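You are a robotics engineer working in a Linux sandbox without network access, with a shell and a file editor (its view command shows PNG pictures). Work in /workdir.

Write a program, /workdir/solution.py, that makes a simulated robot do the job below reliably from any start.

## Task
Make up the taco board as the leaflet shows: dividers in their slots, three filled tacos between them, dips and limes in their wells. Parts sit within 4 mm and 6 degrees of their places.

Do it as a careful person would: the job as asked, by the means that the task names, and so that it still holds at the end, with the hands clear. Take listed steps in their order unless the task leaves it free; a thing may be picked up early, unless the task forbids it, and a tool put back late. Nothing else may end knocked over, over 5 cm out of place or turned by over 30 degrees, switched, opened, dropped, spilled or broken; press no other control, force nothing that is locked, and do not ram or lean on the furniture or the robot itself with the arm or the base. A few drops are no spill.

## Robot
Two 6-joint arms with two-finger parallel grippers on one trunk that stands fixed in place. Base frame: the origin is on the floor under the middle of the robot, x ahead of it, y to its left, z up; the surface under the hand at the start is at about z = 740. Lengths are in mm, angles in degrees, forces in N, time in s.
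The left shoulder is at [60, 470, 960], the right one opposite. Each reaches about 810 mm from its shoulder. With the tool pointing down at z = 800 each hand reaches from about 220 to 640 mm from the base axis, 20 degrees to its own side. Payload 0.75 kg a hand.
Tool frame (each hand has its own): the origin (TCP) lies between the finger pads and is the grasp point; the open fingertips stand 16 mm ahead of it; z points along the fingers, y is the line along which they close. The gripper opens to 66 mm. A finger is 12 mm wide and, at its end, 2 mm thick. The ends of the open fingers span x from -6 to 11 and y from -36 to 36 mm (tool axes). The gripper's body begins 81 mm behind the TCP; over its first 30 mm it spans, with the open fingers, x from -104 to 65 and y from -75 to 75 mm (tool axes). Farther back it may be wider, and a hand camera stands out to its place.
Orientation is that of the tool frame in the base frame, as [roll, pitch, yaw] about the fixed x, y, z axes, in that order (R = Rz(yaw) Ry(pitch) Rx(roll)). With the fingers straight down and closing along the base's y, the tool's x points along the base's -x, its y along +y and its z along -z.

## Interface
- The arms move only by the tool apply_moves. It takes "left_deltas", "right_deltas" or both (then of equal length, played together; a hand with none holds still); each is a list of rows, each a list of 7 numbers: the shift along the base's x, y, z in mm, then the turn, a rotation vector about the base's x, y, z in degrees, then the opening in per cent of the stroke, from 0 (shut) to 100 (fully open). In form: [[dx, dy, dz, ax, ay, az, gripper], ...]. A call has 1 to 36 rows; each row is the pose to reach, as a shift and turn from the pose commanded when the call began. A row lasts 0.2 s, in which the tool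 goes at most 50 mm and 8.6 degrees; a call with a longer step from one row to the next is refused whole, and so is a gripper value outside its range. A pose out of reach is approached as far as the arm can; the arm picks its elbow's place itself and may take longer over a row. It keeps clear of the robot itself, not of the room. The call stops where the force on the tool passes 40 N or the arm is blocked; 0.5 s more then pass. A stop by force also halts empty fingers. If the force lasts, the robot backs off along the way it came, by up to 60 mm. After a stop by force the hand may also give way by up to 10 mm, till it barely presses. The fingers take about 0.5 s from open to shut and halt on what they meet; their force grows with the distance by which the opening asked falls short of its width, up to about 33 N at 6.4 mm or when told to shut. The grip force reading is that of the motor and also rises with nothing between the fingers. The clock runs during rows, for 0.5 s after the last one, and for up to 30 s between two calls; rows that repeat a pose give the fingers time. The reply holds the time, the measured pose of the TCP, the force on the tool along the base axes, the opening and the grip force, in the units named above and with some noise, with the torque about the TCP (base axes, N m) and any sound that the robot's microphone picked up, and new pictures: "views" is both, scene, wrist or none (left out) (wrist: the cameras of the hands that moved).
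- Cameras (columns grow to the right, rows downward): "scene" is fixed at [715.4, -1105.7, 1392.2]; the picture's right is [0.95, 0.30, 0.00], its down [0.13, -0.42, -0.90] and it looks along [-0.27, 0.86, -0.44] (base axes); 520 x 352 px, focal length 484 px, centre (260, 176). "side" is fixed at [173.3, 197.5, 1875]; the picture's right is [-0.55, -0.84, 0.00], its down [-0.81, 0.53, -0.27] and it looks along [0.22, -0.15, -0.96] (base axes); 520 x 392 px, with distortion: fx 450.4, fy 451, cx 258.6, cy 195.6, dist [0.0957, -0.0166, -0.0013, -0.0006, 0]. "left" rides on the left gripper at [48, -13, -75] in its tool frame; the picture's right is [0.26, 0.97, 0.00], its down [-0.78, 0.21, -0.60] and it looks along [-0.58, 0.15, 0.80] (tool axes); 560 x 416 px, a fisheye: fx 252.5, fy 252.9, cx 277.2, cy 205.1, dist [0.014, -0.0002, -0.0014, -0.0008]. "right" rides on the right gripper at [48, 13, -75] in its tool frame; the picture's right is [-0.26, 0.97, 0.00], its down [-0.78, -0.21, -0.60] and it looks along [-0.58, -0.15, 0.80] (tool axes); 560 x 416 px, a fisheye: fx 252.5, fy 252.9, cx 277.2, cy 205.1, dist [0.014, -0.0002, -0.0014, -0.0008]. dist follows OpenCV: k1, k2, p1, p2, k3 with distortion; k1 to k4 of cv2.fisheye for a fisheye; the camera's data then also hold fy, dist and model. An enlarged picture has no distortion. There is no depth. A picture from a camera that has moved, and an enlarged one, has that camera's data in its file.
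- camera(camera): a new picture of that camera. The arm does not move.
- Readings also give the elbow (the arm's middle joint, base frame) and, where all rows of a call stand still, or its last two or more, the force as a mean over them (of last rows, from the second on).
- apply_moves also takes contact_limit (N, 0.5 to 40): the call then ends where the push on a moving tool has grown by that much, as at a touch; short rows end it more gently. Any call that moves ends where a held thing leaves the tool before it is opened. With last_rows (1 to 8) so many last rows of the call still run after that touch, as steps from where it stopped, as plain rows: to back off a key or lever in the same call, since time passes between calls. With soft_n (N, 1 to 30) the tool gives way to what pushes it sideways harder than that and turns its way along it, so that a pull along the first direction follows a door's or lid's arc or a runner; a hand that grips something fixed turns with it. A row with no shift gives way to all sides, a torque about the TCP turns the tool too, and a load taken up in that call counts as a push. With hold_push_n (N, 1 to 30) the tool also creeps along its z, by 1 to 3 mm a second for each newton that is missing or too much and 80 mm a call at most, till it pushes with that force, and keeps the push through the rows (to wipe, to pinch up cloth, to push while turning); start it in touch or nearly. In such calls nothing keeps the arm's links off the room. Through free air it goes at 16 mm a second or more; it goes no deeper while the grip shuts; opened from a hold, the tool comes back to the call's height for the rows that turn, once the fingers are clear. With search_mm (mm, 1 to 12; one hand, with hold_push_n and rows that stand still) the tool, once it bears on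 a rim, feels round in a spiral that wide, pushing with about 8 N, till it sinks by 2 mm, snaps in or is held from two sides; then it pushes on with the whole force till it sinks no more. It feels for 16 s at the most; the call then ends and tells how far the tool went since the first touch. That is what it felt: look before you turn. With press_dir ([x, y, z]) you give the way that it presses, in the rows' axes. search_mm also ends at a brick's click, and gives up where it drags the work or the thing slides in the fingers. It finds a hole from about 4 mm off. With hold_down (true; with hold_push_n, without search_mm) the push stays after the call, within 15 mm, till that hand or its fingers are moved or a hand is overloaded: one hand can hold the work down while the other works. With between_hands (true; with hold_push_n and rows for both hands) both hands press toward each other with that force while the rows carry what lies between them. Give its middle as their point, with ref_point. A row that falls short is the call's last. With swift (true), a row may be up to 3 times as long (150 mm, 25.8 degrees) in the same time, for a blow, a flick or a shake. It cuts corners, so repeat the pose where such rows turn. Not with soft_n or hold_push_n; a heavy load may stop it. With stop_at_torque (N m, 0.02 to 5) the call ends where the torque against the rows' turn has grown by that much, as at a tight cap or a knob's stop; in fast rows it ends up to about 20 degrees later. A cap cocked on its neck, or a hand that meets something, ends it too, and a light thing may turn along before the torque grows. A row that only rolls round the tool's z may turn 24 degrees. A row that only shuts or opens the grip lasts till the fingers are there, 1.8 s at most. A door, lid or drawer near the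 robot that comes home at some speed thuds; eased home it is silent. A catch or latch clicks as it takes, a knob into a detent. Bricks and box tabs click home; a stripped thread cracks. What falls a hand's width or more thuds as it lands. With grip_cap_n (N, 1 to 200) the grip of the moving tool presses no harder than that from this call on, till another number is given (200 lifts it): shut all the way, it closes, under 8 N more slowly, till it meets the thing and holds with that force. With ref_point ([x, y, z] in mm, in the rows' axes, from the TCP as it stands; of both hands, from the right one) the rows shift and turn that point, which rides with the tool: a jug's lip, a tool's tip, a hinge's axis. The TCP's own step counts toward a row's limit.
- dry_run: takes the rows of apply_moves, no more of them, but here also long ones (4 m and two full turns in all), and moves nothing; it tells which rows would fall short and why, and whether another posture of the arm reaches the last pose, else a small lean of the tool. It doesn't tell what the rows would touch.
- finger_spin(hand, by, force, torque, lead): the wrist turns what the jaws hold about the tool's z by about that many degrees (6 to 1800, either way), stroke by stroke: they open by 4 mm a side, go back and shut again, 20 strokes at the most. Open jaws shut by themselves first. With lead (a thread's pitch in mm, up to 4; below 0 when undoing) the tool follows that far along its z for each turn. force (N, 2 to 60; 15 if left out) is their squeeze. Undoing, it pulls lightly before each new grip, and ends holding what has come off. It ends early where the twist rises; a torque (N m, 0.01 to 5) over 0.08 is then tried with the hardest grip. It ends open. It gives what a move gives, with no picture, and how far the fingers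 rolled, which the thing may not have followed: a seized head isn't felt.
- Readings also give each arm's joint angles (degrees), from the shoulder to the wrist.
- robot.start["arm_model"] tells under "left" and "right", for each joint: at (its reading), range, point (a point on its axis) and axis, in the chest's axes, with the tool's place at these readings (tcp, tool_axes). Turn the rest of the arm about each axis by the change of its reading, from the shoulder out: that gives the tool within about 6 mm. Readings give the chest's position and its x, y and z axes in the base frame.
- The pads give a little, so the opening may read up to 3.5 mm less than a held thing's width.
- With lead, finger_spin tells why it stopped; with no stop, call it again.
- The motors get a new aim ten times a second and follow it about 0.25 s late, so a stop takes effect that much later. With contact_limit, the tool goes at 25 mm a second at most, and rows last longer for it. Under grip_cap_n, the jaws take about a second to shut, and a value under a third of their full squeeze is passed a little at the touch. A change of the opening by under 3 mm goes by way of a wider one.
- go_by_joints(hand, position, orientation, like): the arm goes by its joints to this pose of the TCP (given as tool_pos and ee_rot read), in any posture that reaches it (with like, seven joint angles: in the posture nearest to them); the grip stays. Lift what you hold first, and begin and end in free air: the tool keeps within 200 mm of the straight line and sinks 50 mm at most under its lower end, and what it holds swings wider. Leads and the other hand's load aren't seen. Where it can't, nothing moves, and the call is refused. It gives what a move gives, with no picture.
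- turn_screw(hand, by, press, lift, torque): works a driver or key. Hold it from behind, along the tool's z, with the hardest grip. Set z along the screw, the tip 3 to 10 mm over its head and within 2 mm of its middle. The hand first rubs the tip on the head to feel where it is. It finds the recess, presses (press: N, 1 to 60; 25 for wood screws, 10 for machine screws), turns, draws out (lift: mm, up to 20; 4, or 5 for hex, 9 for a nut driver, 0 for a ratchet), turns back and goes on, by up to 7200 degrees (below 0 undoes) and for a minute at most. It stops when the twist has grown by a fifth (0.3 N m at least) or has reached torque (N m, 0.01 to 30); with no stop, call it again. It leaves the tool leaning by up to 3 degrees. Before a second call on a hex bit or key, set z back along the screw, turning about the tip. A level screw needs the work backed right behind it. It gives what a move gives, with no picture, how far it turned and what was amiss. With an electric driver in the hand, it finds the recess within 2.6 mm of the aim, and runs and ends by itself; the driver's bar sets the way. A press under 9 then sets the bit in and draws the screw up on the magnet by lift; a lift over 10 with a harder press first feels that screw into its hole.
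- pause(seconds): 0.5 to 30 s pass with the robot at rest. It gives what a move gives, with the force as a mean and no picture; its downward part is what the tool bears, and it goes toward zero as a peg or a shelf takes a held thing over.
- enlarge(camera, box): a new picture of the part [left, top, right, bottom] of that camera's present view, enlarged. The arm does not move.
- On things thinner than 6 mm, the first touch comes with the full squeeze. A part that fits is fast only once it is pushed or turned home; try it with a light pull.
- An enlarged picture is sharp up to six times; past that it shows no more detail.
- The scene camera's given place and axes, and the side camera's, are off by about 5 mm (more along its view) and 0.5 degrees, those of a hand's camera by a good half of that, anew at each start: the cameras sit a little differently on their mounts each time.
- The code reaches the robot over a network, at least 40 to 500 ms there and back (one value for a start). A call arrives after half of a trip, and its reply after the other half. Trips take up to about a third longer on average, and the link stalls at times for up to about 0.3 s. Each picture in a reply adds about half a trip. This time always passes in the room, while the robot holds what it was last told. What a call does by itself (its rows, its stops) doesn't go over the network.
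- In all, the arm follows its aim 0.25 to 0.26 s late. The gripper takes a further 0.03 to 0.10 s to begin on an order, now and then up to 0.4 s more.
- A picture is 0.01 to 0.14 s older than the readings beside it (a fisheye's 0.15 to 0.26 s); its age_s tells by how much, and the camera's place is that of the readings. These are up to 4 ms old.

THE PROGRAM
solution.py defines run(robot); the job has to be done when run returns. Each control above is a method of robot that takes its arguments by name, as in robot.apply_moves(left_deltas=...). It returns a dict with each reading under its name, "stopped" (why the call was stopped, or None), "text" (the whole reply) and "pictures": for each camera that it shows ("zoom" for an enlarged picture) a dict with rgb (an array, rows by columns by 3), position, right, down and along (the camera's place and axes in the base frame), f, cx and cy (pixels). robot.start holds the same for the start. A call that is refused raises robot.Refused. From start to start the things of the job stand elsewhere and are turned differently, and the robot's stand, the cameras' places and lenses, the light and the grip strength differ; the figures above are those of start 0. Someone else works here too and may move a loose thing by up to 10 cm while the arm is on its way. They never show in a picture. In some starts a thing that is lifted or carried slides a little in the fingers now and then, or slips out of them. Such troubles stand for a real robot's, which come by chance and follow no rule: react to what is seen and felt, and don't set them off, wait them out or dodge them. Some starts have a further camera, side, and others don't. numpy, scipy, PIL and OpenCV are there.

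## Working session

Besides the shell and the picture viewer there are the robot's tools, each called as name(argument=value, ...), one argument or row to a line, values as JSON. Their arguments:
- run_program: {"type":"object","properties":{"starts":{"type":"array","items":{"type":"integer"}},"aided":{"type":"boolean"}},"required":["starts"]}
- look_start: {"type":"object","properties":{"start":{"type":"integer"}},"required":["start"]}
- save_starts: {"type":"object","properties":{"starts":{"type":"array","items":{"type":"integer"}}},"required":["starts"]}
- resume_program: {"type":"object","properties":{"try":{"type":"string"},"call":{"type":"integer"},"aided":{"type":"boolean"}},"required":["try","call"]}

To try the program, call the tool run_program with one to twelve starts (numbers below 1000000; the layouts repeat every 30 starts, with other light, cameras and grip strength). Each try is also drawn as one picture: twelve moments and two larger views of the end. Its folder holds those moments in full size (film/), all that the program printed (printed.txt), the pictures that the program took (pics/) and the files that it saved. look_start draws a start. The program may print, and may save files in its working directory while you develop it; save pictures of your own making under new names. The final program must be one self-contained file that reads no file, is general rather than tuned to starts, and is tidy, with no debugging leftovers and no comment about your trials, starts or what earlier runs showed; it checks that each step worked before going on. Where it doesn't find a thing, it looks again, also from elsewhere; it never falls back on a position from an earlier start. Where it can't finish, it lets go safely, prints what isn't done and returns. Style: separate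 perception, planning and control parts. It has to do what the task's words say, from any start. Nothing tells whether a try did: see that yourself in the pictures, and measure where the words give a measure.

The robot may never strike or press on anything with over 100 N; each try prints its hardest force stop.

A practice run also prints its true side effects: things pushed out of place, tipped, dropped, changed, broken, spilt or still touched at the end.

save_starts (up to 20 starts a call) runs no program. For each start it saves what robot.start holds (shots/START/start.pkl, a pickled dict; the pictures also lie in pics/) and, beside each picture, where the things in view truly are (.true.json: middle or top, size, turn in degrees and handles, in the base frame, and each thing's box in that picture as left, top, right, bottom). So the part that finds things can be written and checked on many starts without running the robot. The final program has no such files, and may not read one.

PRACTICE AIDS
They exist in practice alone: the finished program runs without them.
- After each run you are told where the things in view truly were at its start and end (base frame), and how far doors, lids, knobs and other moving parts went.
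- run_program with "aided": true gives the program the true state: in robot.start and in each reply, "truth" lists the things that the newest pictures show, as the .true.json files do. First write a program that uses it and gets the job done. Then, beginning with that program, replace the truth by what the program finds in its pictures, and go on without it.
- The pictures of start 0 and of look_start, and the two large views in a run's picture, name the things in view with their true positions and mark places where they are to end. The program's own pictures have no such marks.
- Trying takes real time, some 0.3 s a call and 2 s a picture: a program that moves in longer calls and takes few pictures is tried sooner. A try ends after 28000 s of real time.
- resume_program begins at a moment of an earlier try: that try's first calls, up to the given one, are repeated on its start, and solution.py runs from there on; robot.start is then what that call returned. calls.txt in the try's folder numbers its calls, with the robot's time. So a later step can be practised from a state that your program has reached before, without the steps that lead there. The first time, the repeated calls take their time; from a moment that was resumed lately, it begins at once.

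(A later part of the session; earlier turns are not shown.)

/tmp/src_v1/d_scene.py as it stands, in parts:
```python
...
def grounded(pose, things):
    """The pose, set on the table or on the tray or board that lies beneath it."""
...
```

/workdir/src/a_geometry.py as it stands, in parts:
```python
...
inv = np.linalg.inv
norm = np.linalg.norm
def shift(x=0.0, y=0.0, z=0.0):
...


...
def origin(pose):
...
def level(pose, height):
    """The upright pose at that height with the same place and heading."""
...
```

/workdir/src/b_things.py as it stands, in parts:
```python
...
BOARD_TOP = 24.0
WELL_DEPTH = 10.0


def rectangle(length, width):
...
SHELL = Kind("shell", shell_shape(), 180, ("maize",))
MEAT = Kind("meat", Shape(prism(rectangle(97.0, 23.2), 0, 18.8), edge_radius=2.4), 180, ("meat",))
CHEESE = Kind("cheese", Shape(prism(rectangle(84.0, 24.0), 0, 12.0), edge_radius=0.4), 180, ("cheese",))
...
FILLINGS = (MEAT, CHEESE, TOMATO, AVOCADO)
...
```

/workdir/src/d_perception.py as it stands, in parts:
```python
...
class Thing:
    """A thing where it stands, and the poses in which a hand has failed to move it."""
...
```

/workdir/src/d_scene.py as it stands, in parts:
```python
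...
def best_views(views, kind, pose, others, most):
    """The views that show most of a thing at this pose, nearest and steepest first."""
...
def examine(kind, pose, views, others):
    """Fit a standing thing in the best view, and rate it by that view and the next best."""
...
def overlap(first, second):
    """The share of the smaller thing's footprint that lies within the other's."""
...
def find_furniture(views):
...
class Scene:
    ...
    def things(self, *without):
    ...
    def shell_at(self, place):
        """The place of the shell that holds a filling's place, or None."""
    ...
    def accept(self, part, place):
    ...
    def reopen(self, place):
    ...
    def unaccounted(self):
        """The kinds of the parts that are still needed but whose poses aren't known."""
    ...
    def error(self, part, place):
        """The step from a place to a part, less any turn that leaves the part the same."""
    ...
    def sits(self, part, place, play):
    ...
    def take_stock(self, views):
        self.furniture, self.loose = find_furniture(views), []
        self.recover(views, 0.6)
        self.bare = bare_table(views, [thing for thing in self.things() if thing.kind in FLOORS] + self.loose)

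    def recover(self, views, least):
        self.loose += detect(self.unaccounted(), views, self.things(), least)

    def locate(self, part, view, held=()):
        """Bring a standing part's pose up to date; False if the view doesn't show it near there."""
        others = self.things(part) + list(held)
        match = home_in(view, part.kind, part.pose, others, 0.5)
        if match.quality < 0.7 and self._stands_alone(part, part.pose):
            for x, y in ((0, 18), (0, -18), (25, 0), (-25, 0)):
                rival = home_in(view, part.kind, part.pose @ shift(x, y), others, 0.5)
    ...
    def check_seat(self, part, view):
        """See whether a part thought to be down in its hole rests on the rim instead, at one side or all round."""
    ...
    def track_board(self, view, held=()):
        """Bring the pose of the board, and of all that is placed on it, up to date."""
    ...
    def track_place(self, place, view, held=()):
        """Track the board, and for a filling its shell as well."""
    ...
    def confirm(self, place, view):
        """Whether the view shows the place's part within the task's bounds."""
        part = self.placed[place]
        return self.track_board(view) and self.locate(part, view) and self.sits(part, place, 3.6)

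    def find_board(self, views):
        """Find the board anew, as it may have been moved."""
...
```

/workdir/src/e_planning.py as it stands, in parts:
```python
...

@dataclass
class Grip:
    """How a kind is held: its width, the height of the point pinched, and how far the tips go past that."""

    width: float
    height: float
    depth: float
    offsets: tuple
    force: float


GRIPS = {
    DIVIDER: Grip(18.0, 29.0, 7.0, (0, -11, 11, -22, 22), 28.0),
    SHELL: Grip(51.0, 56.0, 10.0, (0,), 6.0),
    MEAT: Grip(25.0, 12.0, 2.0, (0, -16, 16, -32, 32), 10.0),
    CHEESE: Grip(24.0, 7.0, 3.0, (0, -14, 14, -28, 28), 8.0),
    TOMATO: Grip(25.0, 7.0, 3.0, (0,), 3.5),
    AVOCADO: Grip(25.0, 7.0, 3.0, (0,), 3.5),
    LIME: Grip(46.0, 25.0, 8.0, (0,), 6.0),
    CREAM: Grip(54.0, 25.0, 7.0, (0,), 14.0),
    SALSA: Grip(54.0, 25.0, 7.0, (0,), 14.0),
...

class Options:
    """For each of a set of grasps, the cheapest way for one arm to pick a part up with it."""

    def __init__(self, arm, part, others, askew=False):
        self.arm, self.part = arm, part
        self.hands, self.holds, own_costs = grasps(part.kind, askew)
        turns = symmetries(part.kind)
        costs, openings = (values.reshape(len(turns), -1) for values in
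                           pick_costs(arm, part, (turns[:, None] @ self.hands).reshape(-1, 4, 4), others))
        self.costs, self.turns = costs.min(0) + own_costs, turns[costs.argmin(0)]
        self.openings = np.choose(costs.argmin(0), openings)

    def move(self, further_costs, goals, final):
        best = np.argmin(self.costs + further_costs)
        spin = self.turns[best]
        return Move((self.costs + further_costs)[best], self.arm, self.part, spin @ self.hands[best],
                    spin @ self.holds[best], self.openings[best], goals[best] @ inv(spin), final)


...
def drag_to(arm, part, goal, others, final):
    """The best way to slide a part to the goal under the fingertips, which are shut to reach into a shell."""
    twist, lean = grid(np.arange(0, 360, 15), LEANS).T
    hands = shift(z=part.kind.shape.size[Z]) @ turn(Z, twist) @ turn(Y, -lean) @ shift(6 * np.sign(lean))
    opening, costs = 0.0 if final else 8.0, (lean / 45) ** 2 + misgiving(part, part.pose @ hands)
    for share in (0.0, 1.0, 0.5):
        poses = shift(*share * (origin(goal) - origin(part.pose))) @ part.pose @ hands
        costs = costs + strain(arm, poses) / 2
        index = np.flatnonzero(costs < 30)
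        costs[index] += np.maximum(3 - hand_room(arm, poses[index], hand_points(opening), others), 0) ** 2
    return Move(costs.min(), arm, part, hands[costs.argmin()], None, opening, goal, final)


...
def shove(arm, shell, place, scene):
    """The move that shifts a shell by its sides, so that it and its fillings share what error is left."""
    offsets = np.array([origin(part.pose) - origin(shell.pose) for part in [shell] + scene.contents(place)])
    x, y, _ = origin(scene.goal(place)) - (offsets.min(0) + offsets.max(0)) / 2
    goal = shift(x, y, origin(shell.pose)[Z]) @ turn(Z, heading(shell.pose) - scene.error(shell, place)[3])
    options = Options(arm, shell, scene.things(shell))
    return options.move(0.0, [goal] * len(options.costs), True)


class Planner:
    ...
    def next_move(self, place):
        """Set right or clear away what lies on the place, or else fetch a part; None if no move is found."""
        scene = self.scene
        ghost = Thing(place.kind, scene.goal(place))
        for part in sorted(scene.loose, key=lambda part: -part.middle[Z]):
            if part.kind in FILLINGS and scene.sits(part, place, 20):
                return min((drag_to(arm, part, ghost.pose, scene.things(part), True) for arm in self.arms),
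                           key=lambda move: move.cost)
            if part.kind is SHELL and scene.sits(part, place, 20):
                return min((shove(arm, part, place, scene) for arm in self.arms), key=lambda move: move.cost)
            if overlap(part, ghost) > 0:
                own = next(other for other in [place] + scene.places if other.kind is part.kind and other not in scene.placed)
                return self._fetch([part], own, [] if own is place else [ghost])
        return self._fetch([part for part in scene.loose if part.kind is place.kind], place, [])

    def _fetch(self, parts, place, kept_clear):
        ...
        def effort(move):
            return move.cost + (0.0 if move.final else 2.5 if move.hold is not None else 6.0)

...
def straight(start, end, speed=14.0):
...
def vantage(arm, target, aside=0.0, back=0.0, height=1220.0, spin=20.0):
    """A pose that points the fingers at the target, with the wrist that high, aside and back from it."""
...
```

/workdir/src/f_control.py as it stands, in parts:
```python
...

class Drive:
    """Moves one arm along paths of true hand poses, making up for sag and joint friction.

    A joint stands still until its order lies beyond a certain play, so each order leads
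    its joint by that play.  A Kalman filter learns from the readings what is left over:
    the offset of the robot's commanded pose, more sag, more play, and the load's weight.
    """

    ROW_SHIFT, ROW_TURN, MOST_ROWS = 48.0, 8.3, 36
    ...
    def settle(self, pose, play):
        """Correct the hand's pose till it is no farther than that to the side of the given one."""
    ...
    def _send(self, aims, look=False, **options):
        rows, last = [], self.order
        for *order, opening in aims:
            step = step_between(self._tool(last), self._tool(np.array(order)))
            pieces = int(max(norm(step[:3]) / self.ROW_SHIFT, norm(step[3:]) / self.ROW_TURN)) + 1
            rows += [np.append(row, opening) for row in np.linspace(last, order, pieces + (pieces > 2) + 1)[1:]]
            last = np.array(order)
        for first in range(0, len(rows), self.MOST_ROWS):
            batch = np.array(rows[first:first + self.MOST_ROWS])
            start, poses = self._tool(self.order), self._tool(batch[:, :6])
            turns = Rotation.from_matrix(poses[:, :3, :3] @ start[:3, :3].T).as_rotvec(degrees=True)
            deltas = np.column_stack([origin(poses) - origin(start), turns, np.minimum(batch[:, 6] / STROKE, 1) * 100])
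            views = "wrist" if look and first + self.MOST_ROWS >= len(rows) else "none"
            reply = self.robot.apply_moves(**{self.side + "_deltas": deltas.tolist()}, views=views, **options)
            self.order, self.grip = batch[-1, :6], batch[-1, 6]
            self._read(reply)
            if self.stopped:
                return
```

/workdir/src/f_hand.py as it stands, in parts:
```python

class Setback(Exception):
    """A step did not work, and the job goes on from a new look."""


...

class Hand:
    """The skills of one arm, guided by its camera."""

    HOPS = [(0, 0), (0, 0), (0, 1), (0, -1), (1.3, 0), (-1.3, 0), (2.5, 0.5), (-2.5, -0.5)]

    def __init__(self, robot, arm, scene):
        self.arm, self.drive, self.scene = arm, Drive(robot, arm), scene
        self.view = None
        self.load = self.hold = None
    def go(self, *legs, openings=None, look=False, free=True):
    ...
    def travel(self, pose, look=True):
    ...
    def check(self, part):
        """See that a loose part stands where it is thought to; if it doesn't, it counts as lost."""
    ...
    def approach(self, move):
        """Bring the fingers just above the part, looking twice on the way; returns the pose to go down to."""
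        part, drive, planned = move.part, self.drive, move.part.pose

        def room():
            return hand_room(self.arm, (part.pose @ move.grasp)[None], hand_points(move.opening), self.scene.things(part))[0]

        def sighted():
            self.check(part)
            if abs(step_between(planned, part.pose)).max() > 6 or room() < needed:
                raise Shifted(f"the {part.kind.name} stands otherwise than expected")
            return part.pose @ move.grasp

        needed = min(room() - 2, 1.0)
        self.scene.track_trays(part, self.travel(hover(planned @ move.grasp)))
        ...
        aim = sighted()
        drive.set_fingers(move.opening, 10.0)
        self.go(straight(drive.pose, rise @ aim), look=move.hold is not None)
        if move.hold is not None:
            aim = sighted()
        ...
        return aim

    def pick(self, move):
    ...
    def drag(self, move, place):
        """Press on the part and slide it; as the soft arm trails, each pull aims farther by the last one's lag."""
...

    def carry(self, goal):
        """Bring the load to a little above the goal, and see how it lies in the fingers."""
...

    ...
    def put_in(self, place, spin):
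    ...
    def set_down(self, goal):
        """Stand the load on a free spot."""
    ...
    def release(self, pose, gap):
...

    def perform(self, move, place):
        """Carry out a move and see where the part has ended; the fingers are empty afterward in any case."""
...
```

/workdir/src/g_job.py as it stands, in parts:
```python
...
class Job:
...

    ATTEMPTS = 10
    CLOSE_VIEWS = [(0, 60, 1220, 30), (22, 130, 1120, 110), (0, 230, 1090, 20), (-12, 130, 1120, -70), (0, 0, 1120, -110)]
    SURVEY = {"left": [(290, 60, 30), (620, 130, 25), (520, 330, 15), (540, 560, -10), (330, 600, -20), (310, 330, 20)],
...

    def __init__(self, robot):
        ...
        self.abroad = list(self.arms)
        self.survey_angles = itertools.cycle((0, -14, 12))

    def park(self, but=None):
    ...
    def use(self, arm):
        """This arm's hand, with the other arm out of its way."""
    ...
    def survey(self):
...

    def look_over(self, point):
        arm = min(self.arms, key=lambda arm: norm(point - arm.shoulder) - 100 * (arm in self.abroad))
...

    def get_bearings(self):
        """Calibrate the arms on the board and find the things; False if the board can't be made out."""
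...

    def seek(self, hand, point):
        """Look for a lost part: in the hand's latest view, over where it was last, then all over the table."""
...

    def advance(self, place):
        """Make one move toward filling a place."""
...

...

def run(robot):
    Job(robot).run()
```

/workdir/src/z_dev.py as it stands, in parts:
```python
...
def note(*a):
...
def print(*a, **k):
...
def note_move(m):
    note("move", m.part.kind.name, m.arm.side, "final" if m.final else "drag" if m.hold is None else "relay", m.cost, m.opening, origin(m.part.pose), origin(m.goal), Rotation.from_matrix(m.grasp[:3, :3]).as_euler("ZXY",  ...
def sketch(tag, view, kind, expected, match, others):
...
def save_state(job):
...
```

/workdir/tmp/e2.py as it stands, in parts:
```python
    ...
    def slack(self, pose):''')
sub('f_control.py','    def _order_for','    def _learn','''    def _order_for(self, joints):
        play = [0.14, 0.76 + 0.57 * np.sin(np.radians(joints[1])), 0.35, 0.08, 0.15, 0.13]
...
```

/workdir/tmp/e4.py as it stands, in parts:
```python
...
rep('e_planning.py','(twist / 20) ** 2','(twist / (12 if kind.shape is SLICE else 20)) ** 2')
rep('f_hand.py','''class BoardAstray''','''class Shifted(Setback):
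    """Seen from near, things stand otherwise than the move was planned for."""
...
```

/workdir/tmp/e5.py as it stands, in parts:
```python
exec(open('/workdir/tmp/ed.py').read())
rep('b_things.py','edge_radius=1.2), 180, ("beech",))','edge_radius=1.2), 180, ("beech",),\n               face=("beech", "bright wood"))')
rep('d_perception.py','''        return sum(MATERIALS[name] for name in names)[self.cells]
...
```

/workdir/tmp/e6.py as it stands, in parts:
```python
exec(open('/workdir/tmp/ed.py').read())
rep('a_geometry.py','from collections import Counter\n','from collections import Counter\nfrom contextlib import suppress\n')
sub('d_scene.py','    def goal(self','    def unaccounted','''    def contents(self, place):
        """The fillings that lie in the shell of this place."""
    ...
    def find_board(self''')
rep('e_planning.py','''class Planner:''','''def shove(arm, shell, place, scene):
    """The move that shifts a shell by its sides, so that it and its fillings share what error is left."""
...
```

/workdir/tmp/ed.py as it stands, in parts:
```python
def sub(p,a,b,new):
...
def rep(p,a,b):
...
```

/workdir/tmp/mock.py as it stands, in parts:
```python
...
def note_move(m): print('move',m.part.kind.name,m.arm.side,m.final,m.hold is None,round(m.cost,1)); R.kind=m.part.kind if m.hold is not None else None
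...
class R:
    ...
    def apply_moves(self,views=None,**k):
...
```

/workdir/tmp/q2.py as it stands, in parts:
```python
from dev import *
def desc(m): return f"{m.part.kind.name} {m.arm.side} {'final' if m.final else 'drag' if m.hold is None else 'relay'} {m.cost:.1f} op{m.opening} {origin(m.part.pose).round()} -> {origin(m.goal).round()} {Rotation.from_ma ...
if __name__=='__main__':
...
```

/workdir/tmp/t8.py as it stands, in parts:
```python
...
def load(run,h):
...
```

```bash
cd /workdir && export OMP_NUM_THREADS=1 && cat > tmp/e7.py <<'E'
exec(open('/workdir/tmp/ed.py').read())
sub('e_planning.py','@dataclass\nclass Move','class Options','''@dataclass
class Move:
    """The hand's pose in a part's frame to take it and to hold it, and where the part is to stand.

    The manner is to carry the part, to drag it under the fingertips, or to shove it a little by its sides.
    A final move ends in the part's place.
    """

    cost: float
    arm: ArmModel
    part: Thing
    grasp: np.ndarray
    hold: np.ndarray
    opening: float
    goal: np.ndarray
    final: bool
    manner: str = "carry"


''')
rep('e_planning.py','hands[costs.argmin()], None, opening, goal, final)','hands[costs.argmin()], hands[costs.argmin()], opening, goal, final, "drag")')
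rep('e_planning.py','return options.move(0.0, [goal] * len(options.costs), True)','return replace(options.move(0.0, options.turns, True), goal=goal, manner="shove")')
rep('e_planning.py','2.5 if move.hold is not None else 6.0','2.5 if move.manner == "carry" else 6.0')
sub('e_planning.py','            if part.kind in FILLINGS and scene.sits(part, place, 20):','            if overlap(part, ghost) > 0:','''            if not place.sunk and scene.sits(part, place, 20):
                best = min((shove(arm, part, place, scene) if part.kind is SHELL else
                            drag_to(arm, part, ghost.pose, scene.things(part), True) for arm in self.arms),
                           key=lambda move: move.cost)
                return best if np.isfinite(best.cost) else None
''')
rep('f_hand.py','''look=move.hold is not None)
        if move.hold is not None:''','''look=move.manner != "drag")
        if move.manner != "drag":''')
rep('z_dev.py','"final" if m.final else "drag" if m.hold is None else "relay"','m.manner + ("-final" if m.final else "")')
rep('f_hand.py','''    def carry(self, goal):''','''    def shove(self, move, place):
        """Lift a shell just off the board, with all that is in it, and set it down at the goal."""
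        part, drive, scene = move.part, self.drive, self.scene
        board, contents = scene.board.pose, [(thing, inv(part.pose) @ thing.pose) for thing in scene.contents(place)]
        self.pick(move)
        scene.track_board(self.view, [part])
        goal = scene.board.pose @ inv(board) @ move.goal
        aim = shift(z=2.0) @ goal @ self.hold
        self.go(straight(drive.pose, aim, 6.0), free=False)
        drive.settle(aim, 0.7)
        self.release(goal, 8.0)
        self.check(part)
        for thing, within in contents:
            thing.pose = part.pose @ within

    def carry(self, goal):''')
sub('f_hand.py','    def perform',None,'''    def unload(self, goal):
        """Stand down whatever the fingers still hold, come what may."""
        for _ in range(3):
            if self.load:
                with suppress(Setback):
                    self.set_down(goal)
        if self.load:
            self.release(grounded(self.load.pose, self.scene.things()), 10.0)

    def perform(self, move, place):
        """Carry out a move and see where the part has ended; the fingers are empty afterward in any case."""
        part, scene, source = move.part, self.scene, move.part.pose
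        try:
            if move.manner == "drag":
                self.drag(move, place)
            elif move.manner == "shove":
                self.shove(move, place)
            else:
                spin = inv(scene.goal(place)) @ move.goal
                self.pick(move)
                self.put_in(place, spin) if move.final else self.set_down(move.goal)
        finally:
            self.unload(source)
        if move.final:
            scene.track_place(place, self.view)
            if place.sunk:
                scene.check_seat(part, self.view)
        self.check(part)
''')
s=open('/workdir/src/f_hand.py').read(); i=s.index('class Setback'); j=s.index('class Hand:'); ex=s[i:j]; open('/workdir/src/f_hand.py','w').write(s[:i]+s[j:])
rep('f_control.py','class Drive:',ex+'class Drive:')
rep('f_control.py','''            reply = self.robot.apply_moves(**{self.side + "_deltas": deltas.tolist()}, views=views, **options)
''','''            try:
                reply = self.robot.apply_moves(**{self.side + "_deltas": deltas.tolist()}, views=views, **options)
            except self.robot.Refused as refusal:
                raise Setback(f"a move was refused ({refusal})") from refusal
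''')
rep('g_job.py','    ATTEMPTS = 10\n','    MOVES_PER_PLACE, SURVEYS_PER_PLACE, REWORKS_PER_PLACE = 16, 3, 3\n')
sub('g_job.py','    def advance','def run(robot)','''    def advance(self, move, place):
        """Make one move toward filling a place; after a setback, find out how things stand."""
        hand, part, start = self.use(move.arm), move.part, move.part.pose
        note_move(move)  #DEV
        try:
            hand.perform(move, place)
        except Setback as setback:
            print(f"Looking again: {setback}.")
            if isinstance(setback, BoardAstray):
                self.scene.find_board(self.look_over(self.scene.board.middle))
            elif not isinstance(setback, Shifted):
                part.failures.append(start @ move.grasp)
            if part not in self.scene.loose:
                self.seek(hand, origin(part.pose))

    def fill(self, place):
        """Work on a place till a part sits in it; each near miss widens the play a little, toward what the task allows."""
        scene, surveys = self.scene, 0
        play = 3.3 if place.sunk else 3.0 if scene.contents(place) else 2.2
        for _ in range(self.MOVES_PER_PLACE):
            save_state(self)  #DEV
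            move = self.planner.next_move(place)
            try:
                if move:
                    self.advance(move, place)
                elif surveys < self.SURVEYS_PER_PLACE:
                    print(f"Looking again: no {place.kind.name} is in sight and in reach.")
                    surveys, play = surveys + 1, LAST_PLAY
                    scene.take_stock(self.survey())
                else:
                    break
            except Setback as setback:
                print(f"Starting over: {setback}.")
            for part in scene.loose:
                if part.kind is place.kind and norm(scene.error(part, place)[:2]) < 15: note("  RESULT", part.kind.name, scene.error(part, place))  #DEV
                if scene.sits(part, place, play):
                    scene.accept(part, place)
                    return True
                if scene.sits(part, place, 20):
                    play = min(play + 0.4, LAST_PLAY)
        return False

    def rework(self, place):
        if self.reworks[place] < self.REWORKS_PER_PLACE:
            print(f"Looking again: a {place.kind.name} is no longer in its place.")
            self.reworks[place] += 1
            self.scene.reopen(place)

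    def make_up(self):
        """Fill the open places step by step; False if a step can't be completed."""
        scene, failed = self.scene, []
        while step := next((step for step in self.steps if any(place not in scene.placed for place in step)), None):
            place = next((place for place in step if place not in scene.placed and place not in failed), None)
            if place is None:
                return False
            if not self.fill(place):
                failed.append(place)
            shell = scene.shell_at(place)
            if shell and not scene.sits(scene.placed[shell], shell, 3.1):
                self.rework(shell)
        return True

    def review(self):
        """Look over the board, and closely at any part that seems amiss; False if one is."""
        scene = self.scene
        views = self.look_over(scene.board.middle)
        for place, part in list(scene.placed.items()):
            if part.kind in (MEAT, CHEESE):
                continue
            if not any(scene.confirm(place, view) for view in best_views(views, part.kind, part.pose, scene.things(part), 2)):
                arm = self.nearest_arm(part.middle)
                if not scene.confirm(place, self.use(arm).travel(vantage(arm, part.middle, 0, 20, 1110))):
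                    self.rework(place)
            note("  REVIEW", part.kind.name, scene.error(part, place))  #DEV
        return len(scene.placed) == len(scene.places)

    def run(self):
        try:
            if self.get_bearings():
                while self.make_up() and not self.review():
                    pass
        except Setback as setback:
            print(f"Giving up: {setback}.")
        with suppress(Setback):
            self.park()
        undone = [place.kind.name for place in self.scene.places if place not in self.scene.placed]
        print("Not in place: " + ", ".join(undone) + "." if undone else "The taco board is made up.")


''')
sub('g_job.py','    def look_over','    def get_bearings','''    def nearest_arm(self, point):
        return min(self.arms, key=lambda arm: norm(point - arm.shoulder) - 100 * (arm in self.abroad))

    def look_over(self, point):
        arm = self.nearest_arm(point)
        return [self.use(arm).travel(vantage(arm, point, *how)) for how in ((0, 20, 1180, 25), (8, 90, 1200, 90))]

''')
rep('g_job.py','''        self.survey_angles =''','''        self.reworks = Counter()
        self.survey_angles =''')
rep('d_scene.py','self.sits(part, place, 3.6)','self.sits(part, place, LAST_PLAY)')
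rep('b_things.py','WELL_DEPTH = 10.0\n','WELL_DEPTH = 10.0\nLAST_PLAY = 3.6\n')
rep('d_scene.py','''        self.furniture, self.loose = find_furniture(views), []
''','''        """Find the furniture and the loose parts anew, all but those that nearly sit in a place."""
        self.furniture = find_furniture(views)
        self.loose = [part for part in self.loose if any(self.sits(part, place, 8) for place in self.places)]
''')
rep('d_scene.py','''    def recover(self, views, least):
''','''    def recover(self, views, least):
        """Find missing parts: fillings that lie where they belong, then anything that stands on the table."""
        for place in self.places:
            if place.kind in self.unaccounted() and place not in self.placed and self.shell_at(place):
                match = examine(place.kind, self.goal(place), views, self.things())
                part = Thing(place.kind, level(match.pose, origin(self.goal(place))[Z]))
                if match.quality > 0.65 and all(overlap(part, other) < 0.2 for other in self.loose):
                    self.loose.append(part)
''')
E
python3 tmp/e7.py; sed -i "s/'final' if m.final else 'drag' if m.hold is None else 'relay'/m.manner+('-final' if m.final else '')/" tmp/q2.py; sed -i 's/m.hold is None/m.manner=="drag"/' tmp/q1.py; cat tmp/mock.py | head -40; ./build.sh && timeout 550 python3 tmp/mock.py 0 2>&1 | tail -8
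```

```text
from dev import *
LAY=pickle.load(open('tmp/layouts.pkl','rb')); st=pickle.load(open('shots/0/start.pkl','rb')); rng=np.random.default_rng(1)
def note_move(m): print('move',m.part.kind.name,m.arm.side,m.final,m.hold is None,round(m.cost,1)); R.kind=m.part.kind if m.hold is not None else None
import dev; dev.note_move=note_move
class R:
    start=st; kind=None; t=0
    class Refused(Exception): pass
    def apply_moves(self,views=None,**k):
        side='left' if 'left_deltas' in k else 'right'; rows=np.array(k[side+'_deltas']); assert np.isfinite(rows).all() and len(rows)<=36; R.t+=len(rows)*.2+.8
        d=[h.drive for h in job.hands.values() if h.arm.side==side][0]; T=d._tool(d.order); r=rows[-1]; T[:3,3]+=r[:3]; T[:3,:3]=Rotation.from_rotvec(r[3:6],degrees=True).as_matrix()@T[:3,:3]
        q=d.model.inverse(T@TOOL_TO_HAND); j=q
        for _ in range(3): j=j+q-d._order_for(j)
        T=d._tool(j); op=r[6]*.66
        if op==0 and R.kind: op=GRIPS[R.kind].width-1
        return {side+'_tool_pos':origin(T),side+'_ee_rot':Rotation.from_matrix(T[:3,:3]).as_euler('xyz',True),side+'_opening':op,'pictures':st['pictures'] if views=='wrist' else {},'text':''}
job=Job(R()); T=[Thing(KN[k],p) for k,p in LAY[int(sys.argv[1])]]; sc=job.scene
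sc.set_board(T[0].pose); sc.furniture+=[t for t in T[1:] if t.kind not in GRIPS]; sc.loose=[t for t in T if t.kind in GRIPS]; sc.bare=grid(np.arange(250,500,24),np.arange(-216,217,24),[TABLE])
job.get_bearings=lambda:True
def stub(name,f):
    real=getattr(Scene,name)
    def g(self,*a):
        keep=[(t,t.pose) for t in self.things()+[x for x in a if isinstance(x,Thing)]]; real(self,*a)
        for t,p in keep: t.pose=p
        f(*a); return True
    setattr(Scene,name,g)
def loc(part,*a):
    if part in sc.loose: part.pose=part.pose@shift(*rng.normal(size=2)*1.2)
stub('locate',loc)
for n in('locate_held','track_board','check_seat'): stub(n,lambda*a:0)
job.run(); print(R.t)
1992 solution.py
move tomato slice left False False 5.2
move tomato slice left True False 2.1
move lime right True False 3.7
move lime right True False 0.8
move salsa dip right True False 0.6
move cream dip right True False 2.2
The taco board is made up.
880.7999999999986
```

```bash
cd /workdir && ls && wc -l src/* solution.py && cat build.sh && ls runs 2>/dev/null | tail -20
```

```text
__pycache__
build.sh
pics
runs
shots
solution.py
src
start0
tmp
    84 src/a_geometry.py
   172 src/b_things.py
    86 src/c_arm.py
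   325 src/d_perception.py
   340 src/d_scene.py
   397 src/e_planning.py
   147 src/f_control.py
   219 src/f_hand.py
   166 src/g_job.py
    56 src/z_dev.py
  1992 solution.py
  3984 total
#!/bin/bash
cd /workdir
if [ "$1" = final ]; then cat src/[a-y]_*.py | grep -v '#DEV' > solution.py; else cat src/[a-z]_*.py > solution.py; fi
python3 -m py_compile solution.py && wc -l solution.py
013_start33
013_start34
013_start49
013_start57
013_start90
013_start91
014_start91
015_start91
016_start32
016_start33
016_start34
016_start37
016_start39
016_start42
016_start49
016_start57
016_start90
016_start91
017_start91
018_start57
```

run_program(
  starts=[33,34,37,39,42,49,57,90],
  aided=true,
)

```text
start 33: the program ran to its end; ended at 1352 s after 355 calls; force stops 0; side effects: none; picture: runs/019_start33/film.png
truly, at the start (base frame, mm): taco board middle [413.0, 101.0, 752.0], turned -84.0 degrees; taco divider middle [341.0, 505.0, 766.0], turned 102.0 degrees; taco divider middle [309.0, 458.0, 766.0], turned -90.0 degrees; taco divider middle [333.0, 395.0, 766.0], turned 79.0 degrees; taco divider middle [309.0, 338.0, 766.0], turned -90.0 degrees; stand-up shell middle [469.0, 513.0, 774.0], turned -90.0 degrees; taco meat portion middle [656.0, -209.0, 750.0], turned -25.0 degrees; cheese stick middle [320.0, -124.0, 750.0], turned -100.0 degrees; tomato slice middle [236.0, 199.0, 746.0], turned -167.0 degrees; stand-up shell middle [469.0, 428.0, 774.0], turned -90.0 degrees; taco meat portion middle [525.0, -315.0, 754.0], turned 0.0 degrees; cheese stick middle [379.0, -184.0, 750.0], turned -90.0 degrees; avocado slice middle [404.0, -418.0, 746.0], turned 44.0 degrees; stand-up shell middle [446.0, 331.0, 774.0], turned -92.0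 degrees; taco meat portion middle [497.0, -240.0, 754.0], turned -90.0 degrees; cheese stick middle [379.0, -240.0, 750.0], turned -90.0 degrees
truly, at the end (base frame, mm): taco board middle [413.0, 101.0, 752.0], turned -84.0 degrees; taco divider middle [439.0, 172.0, 776.0], turned 96.0 degrees; taco divider middle [446.0, 104.0, 776.0], turned -84.0 degrees; taco divider middle [432.0, 240.0, 776.0], turned 95.0 degrees; taco divider middle [451.0, 37.0, 776.0], turned -84.0 degrees; stand-up shell middle [435.0, 206.0, 794.0], turned -84.0 degrees; taco meat portion middle [447.0, 71.0, 777.0], turned -83.0 degrees; cheese stick middle [447.0, 72.0, 793.0], turned 97.0 degrees; tomato slice middle [448.0, 71.0, 805.0], turned -85.0 degrees; stand-up shell middle [443.0, 139.0, 794.0], turned -84.0 degrees; taco meat portion middle [444.0, 139.0, 777.0], turned 96.0 degrees; cheese stick middle [435.0, 207.0, 793.0], turned 92.0 degrees; avocado slice middle [443.0, 139.0, 805.0], turned -84.0 degrees; stand-up shell middle [448.0, 71.0, 794.0], turned -85.0 degrees; taco meat portion middle [435.0, 205.0, 777.0], turned 97.0 degrees; cheese stick middle [443.0, 139.0, 793.0], turned 96.0 degrees

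start 34: the program ran to its end; ended at 1793 s after 506 calls; force stops 0; side effects: none; picture: runs/019_start34/film.png
truly, at the start (base frame, mm): taco board middle [507.0, 212.0, 752.0], turned -90.0 degrees; taco divider middle [409.0, 618.0, 766.0], turned -90.0 degrees; taco divider middle [409.0, 558.0, 766.0], turned -90.0 degrees; taco divider middle [409.0, 498.0, 766.0], turned -90.0 degrees; taco divider middle [409.0, 438.0, 766.0], turned -90.0 degrees; stand-up shell middle [569.0, 613.0, 774.0], turned -90.0 degrees; taco meat portion middle [658.0, 62.0, 750.0], turned -179.0 degrees; cheese stick middle [479.0, -28.0, 750.0], turned -90.0 degrees; tomato slice middle [339.0, 144.0, 746.0], turned -168.0 degrees; stand-up shell middle [569.0, 528.0, 774.0], turned -90.0 degrees; taco meat portion middle [614.0, -40.0, 754.0], turned 61.0 degrees; cheese stick middle [479.0, -84.0, 750.0], turned -90.0 degrees; avocado slice middle [379.0, -84.0, 750.0], turned -90.0 degrees; stand-up shell middle [569.0, 443.0, 774.0], turned -90.0 degrees; taco meat portion middle [597.0, -140.0, 754.0], turned -90.0 degrees; cheese stick middle [479.0, -140.0, 750.0], turned -90.0 degrees
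truly, at the end (base frame, mm): taco board middle [507.0, 212.0, 752.0], turned -90.0 degrees; taco divider middle [540.0, 144.0, 776.0], turned -90.0 degrees; taco divider middle [540.0, 211.0, 776.0], turned -90.0 degrees; taco divider middle [540.0, 279.0, 776.0], turned -90.0 degrees; taco divider middle [539.0, 347.0, 776.0], turned -90.0 degrees; stand-up shell middle [540.0, 175.0, 794.0], turned -89.0 degrees; taco meat portion middle [543.0, 175.0, 777.0], turned -88.0 degrees; cheese stick middle [539.0, 315.0, 793.0], turned -86.0 degrees; tomato slice middle [539.0, 314.0, 805.0], turned -89.0 degrees; stand-up shell middle [540.0, 247.0, 794.0], turned -89.0 degrees; taco meat portion middle [541.0, 246.0, 777.0], turned 92.0 degrees; cheese stick middle [540.0, 177.0, 793.0], turned 89.0 degrees; avocado slice middle [538.0, 246.0, 805.0], turned -88.0 degrees; stand-up shell middle [540.0, 314.0, 794.0], turned -89.0 degrees; taco meat portion middle [538.0, 314.0, 777.0], turned 90.0 degrees; cheese stick middle [540.0, 246.0, 793.0], turned 91.0 degrees

start 37: the program ran to its end; ended at 1181 s after 338 calls; force stops 0; side effects: none; picture: runs/019_start37/film.png
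truly, at the start (base frame, mm): taco board middle [399.0, 41.0, 752.0], turned -91.0 degrees; taco divider middle [295.0, 465.0, 766.0], turned -89.0 degrees; taco divider middle [285.0, 408.0, 766.0], turned -32.0 degrees; taco divider middle [298.0, 345.0, 766.0], turned -89.0 degrees; taco divider middle [299.0, 285.0, 766.0], turned -89.0 degrees; stand-up shell middle [340.0, 539.0, 770.0], turned 91.0 degrees; taco meat portion middle [503.0, -219.0, 754.0], turned 67.0 degrees; cheese stick middle [379.0, -178.0, 750.0], turned -90.0 degrees; tomato slice middle [267.0, -432.0, 746.0], turned 112.0 degrees; stand-up shell middle [424.0, 395.0, 774.0], turned 93.0 degrees; taco meat portion middle [618.0, -246.0, 750.0], turned -163.0 degrees; cheese stick middle [391.0, -241.0, 750.0], turned -42.0 degrees; avocado slice middle [279.0, -234.0, 750.0], turned -90.0 degrees; stand-up shell middle [459.0, 294.0, 774.0], turned -89.0 degrees; taco meat portion middle [552.0, 15.0, 750.0], turned -12.0 degrees; cheese stick middle [224.0, -87.0, 746.0], turned 133.0 degrees
truly, at the end (base frame, mm): taco board middle [399.0, 41.0, 752.0], turned -91.0 degrees; taco divider middle [430.0, -28.0, 776.0], turned 89.0 degrees; taco divider middle [432.0, 41.0, 776.0], turned -91.0 degrees; taco divider middle [434.0, 176.0, 776.0], turned -91.0 degrees; taco divider middle [433.0, 108.0, 776.0], turned -91.0 degrees; stand-up shell middle [432.0, 6.0, 794.0], turned 89.0 degrees; taco meat portion middle [433.0, 143.0, 777.0], turned -91.0 degrees; cheese stick middle [431.0, 74.0, 793.0], turned -89.0 degrees; tomato slice middle [431.0, 7.0, 804.0], turned -91.0 degrees; stand-up shell middle [435.0, 143.0, 794.0], turned 88.0 degrees; taco meat portion middle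 [431.0, 6.0, 777.0], turned -92.0 degrees; cheese stick middle [431.0, 7.0, 793.0], turned -91.0 degrees; avocado slice middle [434.0, 75.0, 805.0], turned -90.0 degrees; stand-up shell middle [434.0, 75.0, 794.0], turned -89.0 degrees; taco meat portion middle [432.0, 75.0, 777.0], turned -88.0 degrees; cheese stick middle [434.0, 141.0, 793.0], turned -92.0 degrees

start 39: the program ran to its end; ended at 1531 s after 422 calls; force stops 0; side effects: none; picture: runs/019_start39/film.png
truly, at the start (base frame, mm): taco board middle [513.0, 43.0, 752.0], turned -92.0 degrees; taco divider middle [433.0, 468.0, 766.0], turned -145.0 degrees; taco divider middle [409.0, 408.0, 766.0], turned -90.0 degrees; taco divider middle [409.0, 348.0, 766.0], turned -90.0 degrees; taco divider middle [409.0, 288.0, 766.0], turned -90.0 degrees; stand-up shell middle [569.0, 463.0, 774.0], turned -90.0 degrees; taco meat portion middle [597.0, -178.0, 754.0], turned -90.0 degrees; cheese stick middle [497.0, -191.0, 750.0], turned -137.0 degrees; tomato slice middle [335.0, -99.0, 746.0], turned -24.0 degrees; stand-up shell middle [569.0, 378.0, 774.0], turned -90.0 degrees; taco meat portion middle [597.0, -234.0, 754.0], turned -90.0 degrees; cheese stick middle [388.0, -477.0, 746.0], turned -132.0 degrees; avocado slice middle [311.0, -289.0, 746.0], turned 7.0 degrees; stand-up shell middle [332.0, 124.0, 770.0], turned 19.0 degrees; taco meat portion middle [597.0, -290.0, 754.0], turned -90.0 degrees; cheese stick middle [479.0, -290.0, 750.0], turned -90.0 degrees
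truly, at the end (base frame, mm): taco board middle [513.0, 43.0, 752.0], turned -92.0 degrees; taco divider middle [546.0, 42.0, 776.0], turned -92.0 degrees; taco divider middle [543.0, -27.0, 776.0], turned 88.0 degrees; taco divider middle [550.0, 109.0, 776.0], turned -92.0 degrees; taco divider middle [552.0, 177.0, 776.0], turned -93.0 degrees; stand-up shell middle [550.0, 144.0, 794.0], turned -92.0 degrees; taco meat portion middle [545.0, 8.0, 777.0], turned -93.0 degrees; cheese stick middle [538.0, 11.0, 793.0], turned -93.0 degrees; tomato slice middle [542.0, 11.0, 805.0], turned -90.0 degrees; stand-up shell middle [548.0, 75.0, 794.0], turned -93.0 degrees; taco meat portion middle [547.0, 77.0, 777.0], turned 87.0 degrees; cheese stick middle [547.0, 77.0, 793.0], turned 87.0 degrees; avocado slice middle [547.0, 77.0, 805.0], turned -93.0 degrees; stand-up shell middle [544.0, 9.0, 794.0], turned 87.0 degrees; taco meat portion middle [550.0, 143.0, 777.0], turned 88.0 degrees; cheese stick middle [549.0, 146.0, 793.0], turned 87.0 degrees

start 42: the program ran to its end; ended at 1260 s after 361 calls; force stops 0; side effects: none; picture: runs/019_start42/film.png
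truly, at the start (base frame, mm): taco board middle [424.0, 98.0, 752.0], turned -90.0 degrees; taco divider middle [359.0, 518.0, 766.0], turned -90.0 degrees; taco divider middle [359.0, 458.0, 766.0], turned -90.0 degrees; taco divider middle [359.0, 398.0, 766.0], turned -90.0 degrees; taco divider middle [390.0, 327.0, 766.0], turned -74.0 degrees; stand-up shell middle [519.0, 513.0, 774.0], turned -90.0 degrees; taco meat portion middle [596.0, -164.0, 754.0], turned 180.0 degrees; cheese stick middle [348.0, -416.0, 746.0], turned -33.0 degrees; tomato slice middle [267.0, -59.0, 746.0], turned 80.0 degrees; stand-up shell middle [337.0, 631.0, 770.0], turned 124.0 degrees; taco meat portion middle [611.0, 28.0, 750.0], turned -8.0 degrees; cheese stick middle [429.0, -184.0, 750.0], turned -90.0 degrees; avocado slice middle [329.0, -184.0, 750.0], turned -90.0 degrees; stand-up shell middle [519.0, 343.0, 774.0], turned -90.0 degrees; taco meat portion middle [535.0, -233.0, 754.0], turned -179.0 degrees; cheese stick middle [370.0, -126.0, 750.0], turned -99.0 degrees
truly, at the end (base frame, mm): taco board middle [424.0, 98.0, 752.0], turned -90.0 degrees; taco divider middle [457.0, 234.0, 776.0], turned -89.0 degrees; taco divider middle [457.0, 166.0, 776.0], turned -90.0 degrees; taco divider middle [457.0, 98.0, 776.0], turned -89.0 degrees; taco divider middle [457.0, 31.0, 776.0], turned -90.0 degrees; stand-up shell middle [456.0, 201.0, 794.0], turned -89.0 degrees; taco meat portion middle [457.0, 133.0, 777.0], turned -90.0 degrees; cheese stick middle [459.0, 65.0, 793.0], turned 91.0 degrees; tomato slice middle [456.0, 202.0, 805.0], turned -89.0 degrees; stand-up shell middle [459.0, 63.0, 794.0], turned 91.0 degrees; taco meat portion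 middle [460.0, 61.0, 777.0], turned 91.0 degrees; cheese stick middle [457.0, 200.0, 793.0], turned 92.0 degrees; avocado slice middle [458.0, 133.0, 805.0], turned -90.0 degrees; stand-up shell middle [459.0, 133.0, 794.0], turned -89.0 degrees; taco meat portion middle [457.0, 201.0, 777.0], turned -89.0 degrees; cheese stick middle [458.0, 132.0, 793.0], turned -89.0 degrees

start 49: the program ran to its end; ended at 850 s after 202 calls; force stops 0; side effects: none; picture: runs/019_start49/film.png
truly, at the start (base frame, mm): taco board middle [429.0, 100.0, 752.0], turned -93.0 degrees; taco divider middle [359.0, 518.0, 766.0], turned -90.0 degrees; taco divider middle [359.0, 458.0, 766.0], turned -90.0 degrees; taco divider middle [359.0, 398.0, 766.0], turned -90.0 degrees; taco divider middle [359.0, 338.0, 766.0], turned -90.0 degrees; stand-up shell middle [480.0, 527.0, 774.0], turned -90.0 degrees; taco meat portion middle [562.0, -113.0, 754.0], turned 101.0 degrees; cheese stick middle [547.0, -181.0, 750.0], turned -90.0 degrees; tomato slice middle [271.0, 50.0, 746.0], turned -23.0 degrees; stand-up shell middle [584.0, 494.0, 774.0], turned 4.0 degrees; taco meat portion middle [710.0, -181.0, 750.0], turned 24.0 degrees; cheese stick middle [429.0, -184.0, 750.0], turned -90.0 degrees; avocado slice middle [340.0, -139.0, 750.0], turned 174.0 degrees; stand-up shell middle [497.0, 341.0, 774.0], turned 55.0 degrees; taco meat portion middle [541.0, -280.0, 754.0], turned 2.0 degrees; cheese stick middle [429.0, -240.0, 750.0], turned -90.0 degrees
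truly, at the end (base frame, mm): taco board middle [430.0, 100.0, 752.0], turned -94.0 degrees; taco divider middle [462.0, 98.0, 776.0], turned -93.0 degrees; taco divider middle [471.0, 234.0, 776.0], turned -94.0 degrees; taco divider middle [467.0, 166.0, 776.0], turned -94.0 degrees; taco divider middle [458.0, 30.0, 776.0], turned -93.0 degrees; stand-up shell middle [467.0, 198.0, 794.0], turned -92.0 degrees; taco meat portion middle [464.0, 130.0, 777.0], turned -93.0 degrees; cheese stick middle [546.0, -180.0, 750.0], turned -90.0 degrees; tomato slice middle [271.0, 50.0, 746.0], turned -23.0 degrees; stand-up shell middle [460.0, 64.0, 794.0], turned -93.0 degrees; taco meat portion middle [710.0, -181.0, 750.0], turned 24.0 degrees; cheese stick middle [428.0, -184.0, 750.0], turned -90.0 degrees; avocado slice middle [339.0, -139.0, 750.0], turned 174.0 degrees; stand-up shell middle [464.0, 132.0, 794.0], turned 87.0 degrees; taco meat portion middle [468.0, 199.0, 777.0], turned -93.0 degrees; cheese stick middle [429.0, -240.0, 750.0], turned -90.0 degrees

start 57: the program ran to its end; ended at 1548 s after 404 calls; force stops 0; side effects: none; picture: runs/019_start57/film.png
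truly, at the start (base frame, mm): taco board middle [415.0, 148.0, 752.0], turned -93.0 degrees; taco divider middle [309.0, 568.0, 766.0], turned -90.0 degrees; taco divider middle [309.0, 508.0, 766.0], turned -90.0 degrees; taco divider middle [295.0, 444.0, 766.0], turned 144.0 degrees; taco divider middle [309.0, 388.0, 766.0], turned -90.0 degrees; stand-up shell middle [469.0, 563.0, 774.0], turned -90.0 degrees; taco meat portion middle [473.0, -232.0, 754.0], turned 94.0 degrees; cheese stick middle [234.0, 152.0, 746.0], turned -113.0 degrees; tomato slice middle [237.0, 76.0, 746.0], turned -104.0 degrees; stand-up shell middle [479.0, 462.0, 774.0], turned 93.0 degrees; taco meat portion middle [497.0, -134.0, 754.0], turned -90.0 degrees; cheese stick middle [238.0, -5.0, 746.0], turned 83.0 degrees; avocado slice middle [396.0, -198.0, 750.0], turned -180.0 degrees; stand-up shell middle [469.0, 393.0, 774.0], turned -90.0 degrees; taco meat portion middle [497.0, -190.0, 754.0], turned -90.0 degrees; cheese stick middle [198.0, -170.0, 746.0], turned -179.0 degrees
truly, at the end (base frame, mm): taco board middle [415.0, 148.0, 752.0], turned -93.0 degrees; taco divider middle [456.0, 282.0, 776.0], turned -94.0 degrees; taco divider middle [452.0, 214.0, 776.0], turned -94.0 degrees; taco divider middle [443.0, 78.0, 776.0], turned 87.0 degrees; taco divider middle [448.0, 146.0, 776.0], turned -93.0 degrees; stand-up shell middle [454.0, 248.0, 794.0], turned -94.0 degrees; taco meat portion middle [454.0, 249.0, 777.0], turned 86.0 degrees; cheese stick middle [454.0, 247.0, 793.0], turned -93.0 degrees; tomato slice middle [454.0, 247.0, 805.0], turned -93.0 degrees; stand-up shell middle [446.0, 110.0, 794.0], turned 87.0 degrees; taco meat portion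 middle [445.0, 112.0, 777.0], turned -94.0 degrees; cheese stick middle [448.0, 178.0, 793.0], turned 88.0 degrees; avocado slice middle [449.0, 180.0, 805.0], turned -94.0 degrees; stand-up shell middle [449.0, 180.0, 794.0], turned -93.0 degrees; taco meat portion middle [448.0, 179.0, 777.0], turned -93.0 degrees; cheese stick middle [446.0, 112.0, 793.0], turned -94.0 degrees

start 90: the program ran to its end; ended at 1248 s after 365 calls; force stops 0; side effects: none; picture: runs/019_start90/film.png
truly, at the start (base frame, mm): taco board middle [451.0, 95.0, 752.0], turned -89.0 degrees; taco divider middle [359.0, 518.0, 766.0], turned -90.0 degrees; taco divider middle [359.0, 458.0, 766.0], turned -90.0 degrees; taco divider middle [359.0, 398.0, 766.0], turned -90.0 degrees; taco divider middle [359.0, 338.0, 766.0], turned -90.0 degrees; stand-up shell middle [546.0, 505.0, 774.0], turned 86.0 degrees; taco meat portion middle [547.0, -128.0, 754.0], turned -90.0 degrees; cheese stick middle [310.0, 13.0, 746.0], turned 180.0 degrees; tomato slice middle [608.0, 63.0, 746.0], turned 175.0 degrees; stand-up shell middle [519.0, 428.0, 774.0], turned -90.0 degrees; taco meat portion middle [547.0, -184.0, 754.0], turned -90.0 degrees; cheese stick middle [381.0, -184.0, 750.0], turned 111.0 degrees; avocado slice middle [258.0, -74.0, 746.0], turned -9.0 degrees; stand-up shell middle [519.0, 343.0, 774.0], turned -90.0 degrees; taco meat portion middle [547.0, -240.0, 754.0], turned -90.0 degrees; cheese stick middle [406.0, -309.0, 750.0], turned 27.0 degrees
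truly, at the end (base frame, mm): taco board middle [451.0, 94.0, 752.0], turned -89.0 degrees; taco divider middle [483.0, 163.0, 776.0], turned -88.0 degrees; taco divider middle [482.0, 231.0, 776.0], turned -89.0 degrees; taco divider middle [486.0, 28.0, 776.0], turned 92.0 degrees; taco divider middle [484.0, 96.0, 776.0], turned -89.0 degrees; stand-up shell middle [484.0, 197.0, 794.0], turned 92.0 degrees; taco meat portion middle [484.0, 60.0, 777.0], turned -88.0 degrees; cheese stick middle [482.0, 196.0, 793.0], turned -89.0 degrees; tomato slice middle [485.0, 61.0, 805.0], turned -89.0 degrees; stand-up shell middle [484.0, 130.0, 794.0], turned -89.0 degrees; taco meat portion middle [483.0, 130.0, 777.0], turned 91.0 degrees; cheese stick middle [483.0, 128.0, 793.0], turned -89.0 degrees; avocado slice middle [481.0, 128.0, 805.0], turned -88.0 degrees; stand-up shell middle [486.0, 61.0, 794.0], turned -88.0 degrees; taco meat portion middle [482.0, 198.0, 777.0], turned 92.0 degrees; cheese stick middle [485.0, 60.0, 793.0], turned 90.0 degrees
```

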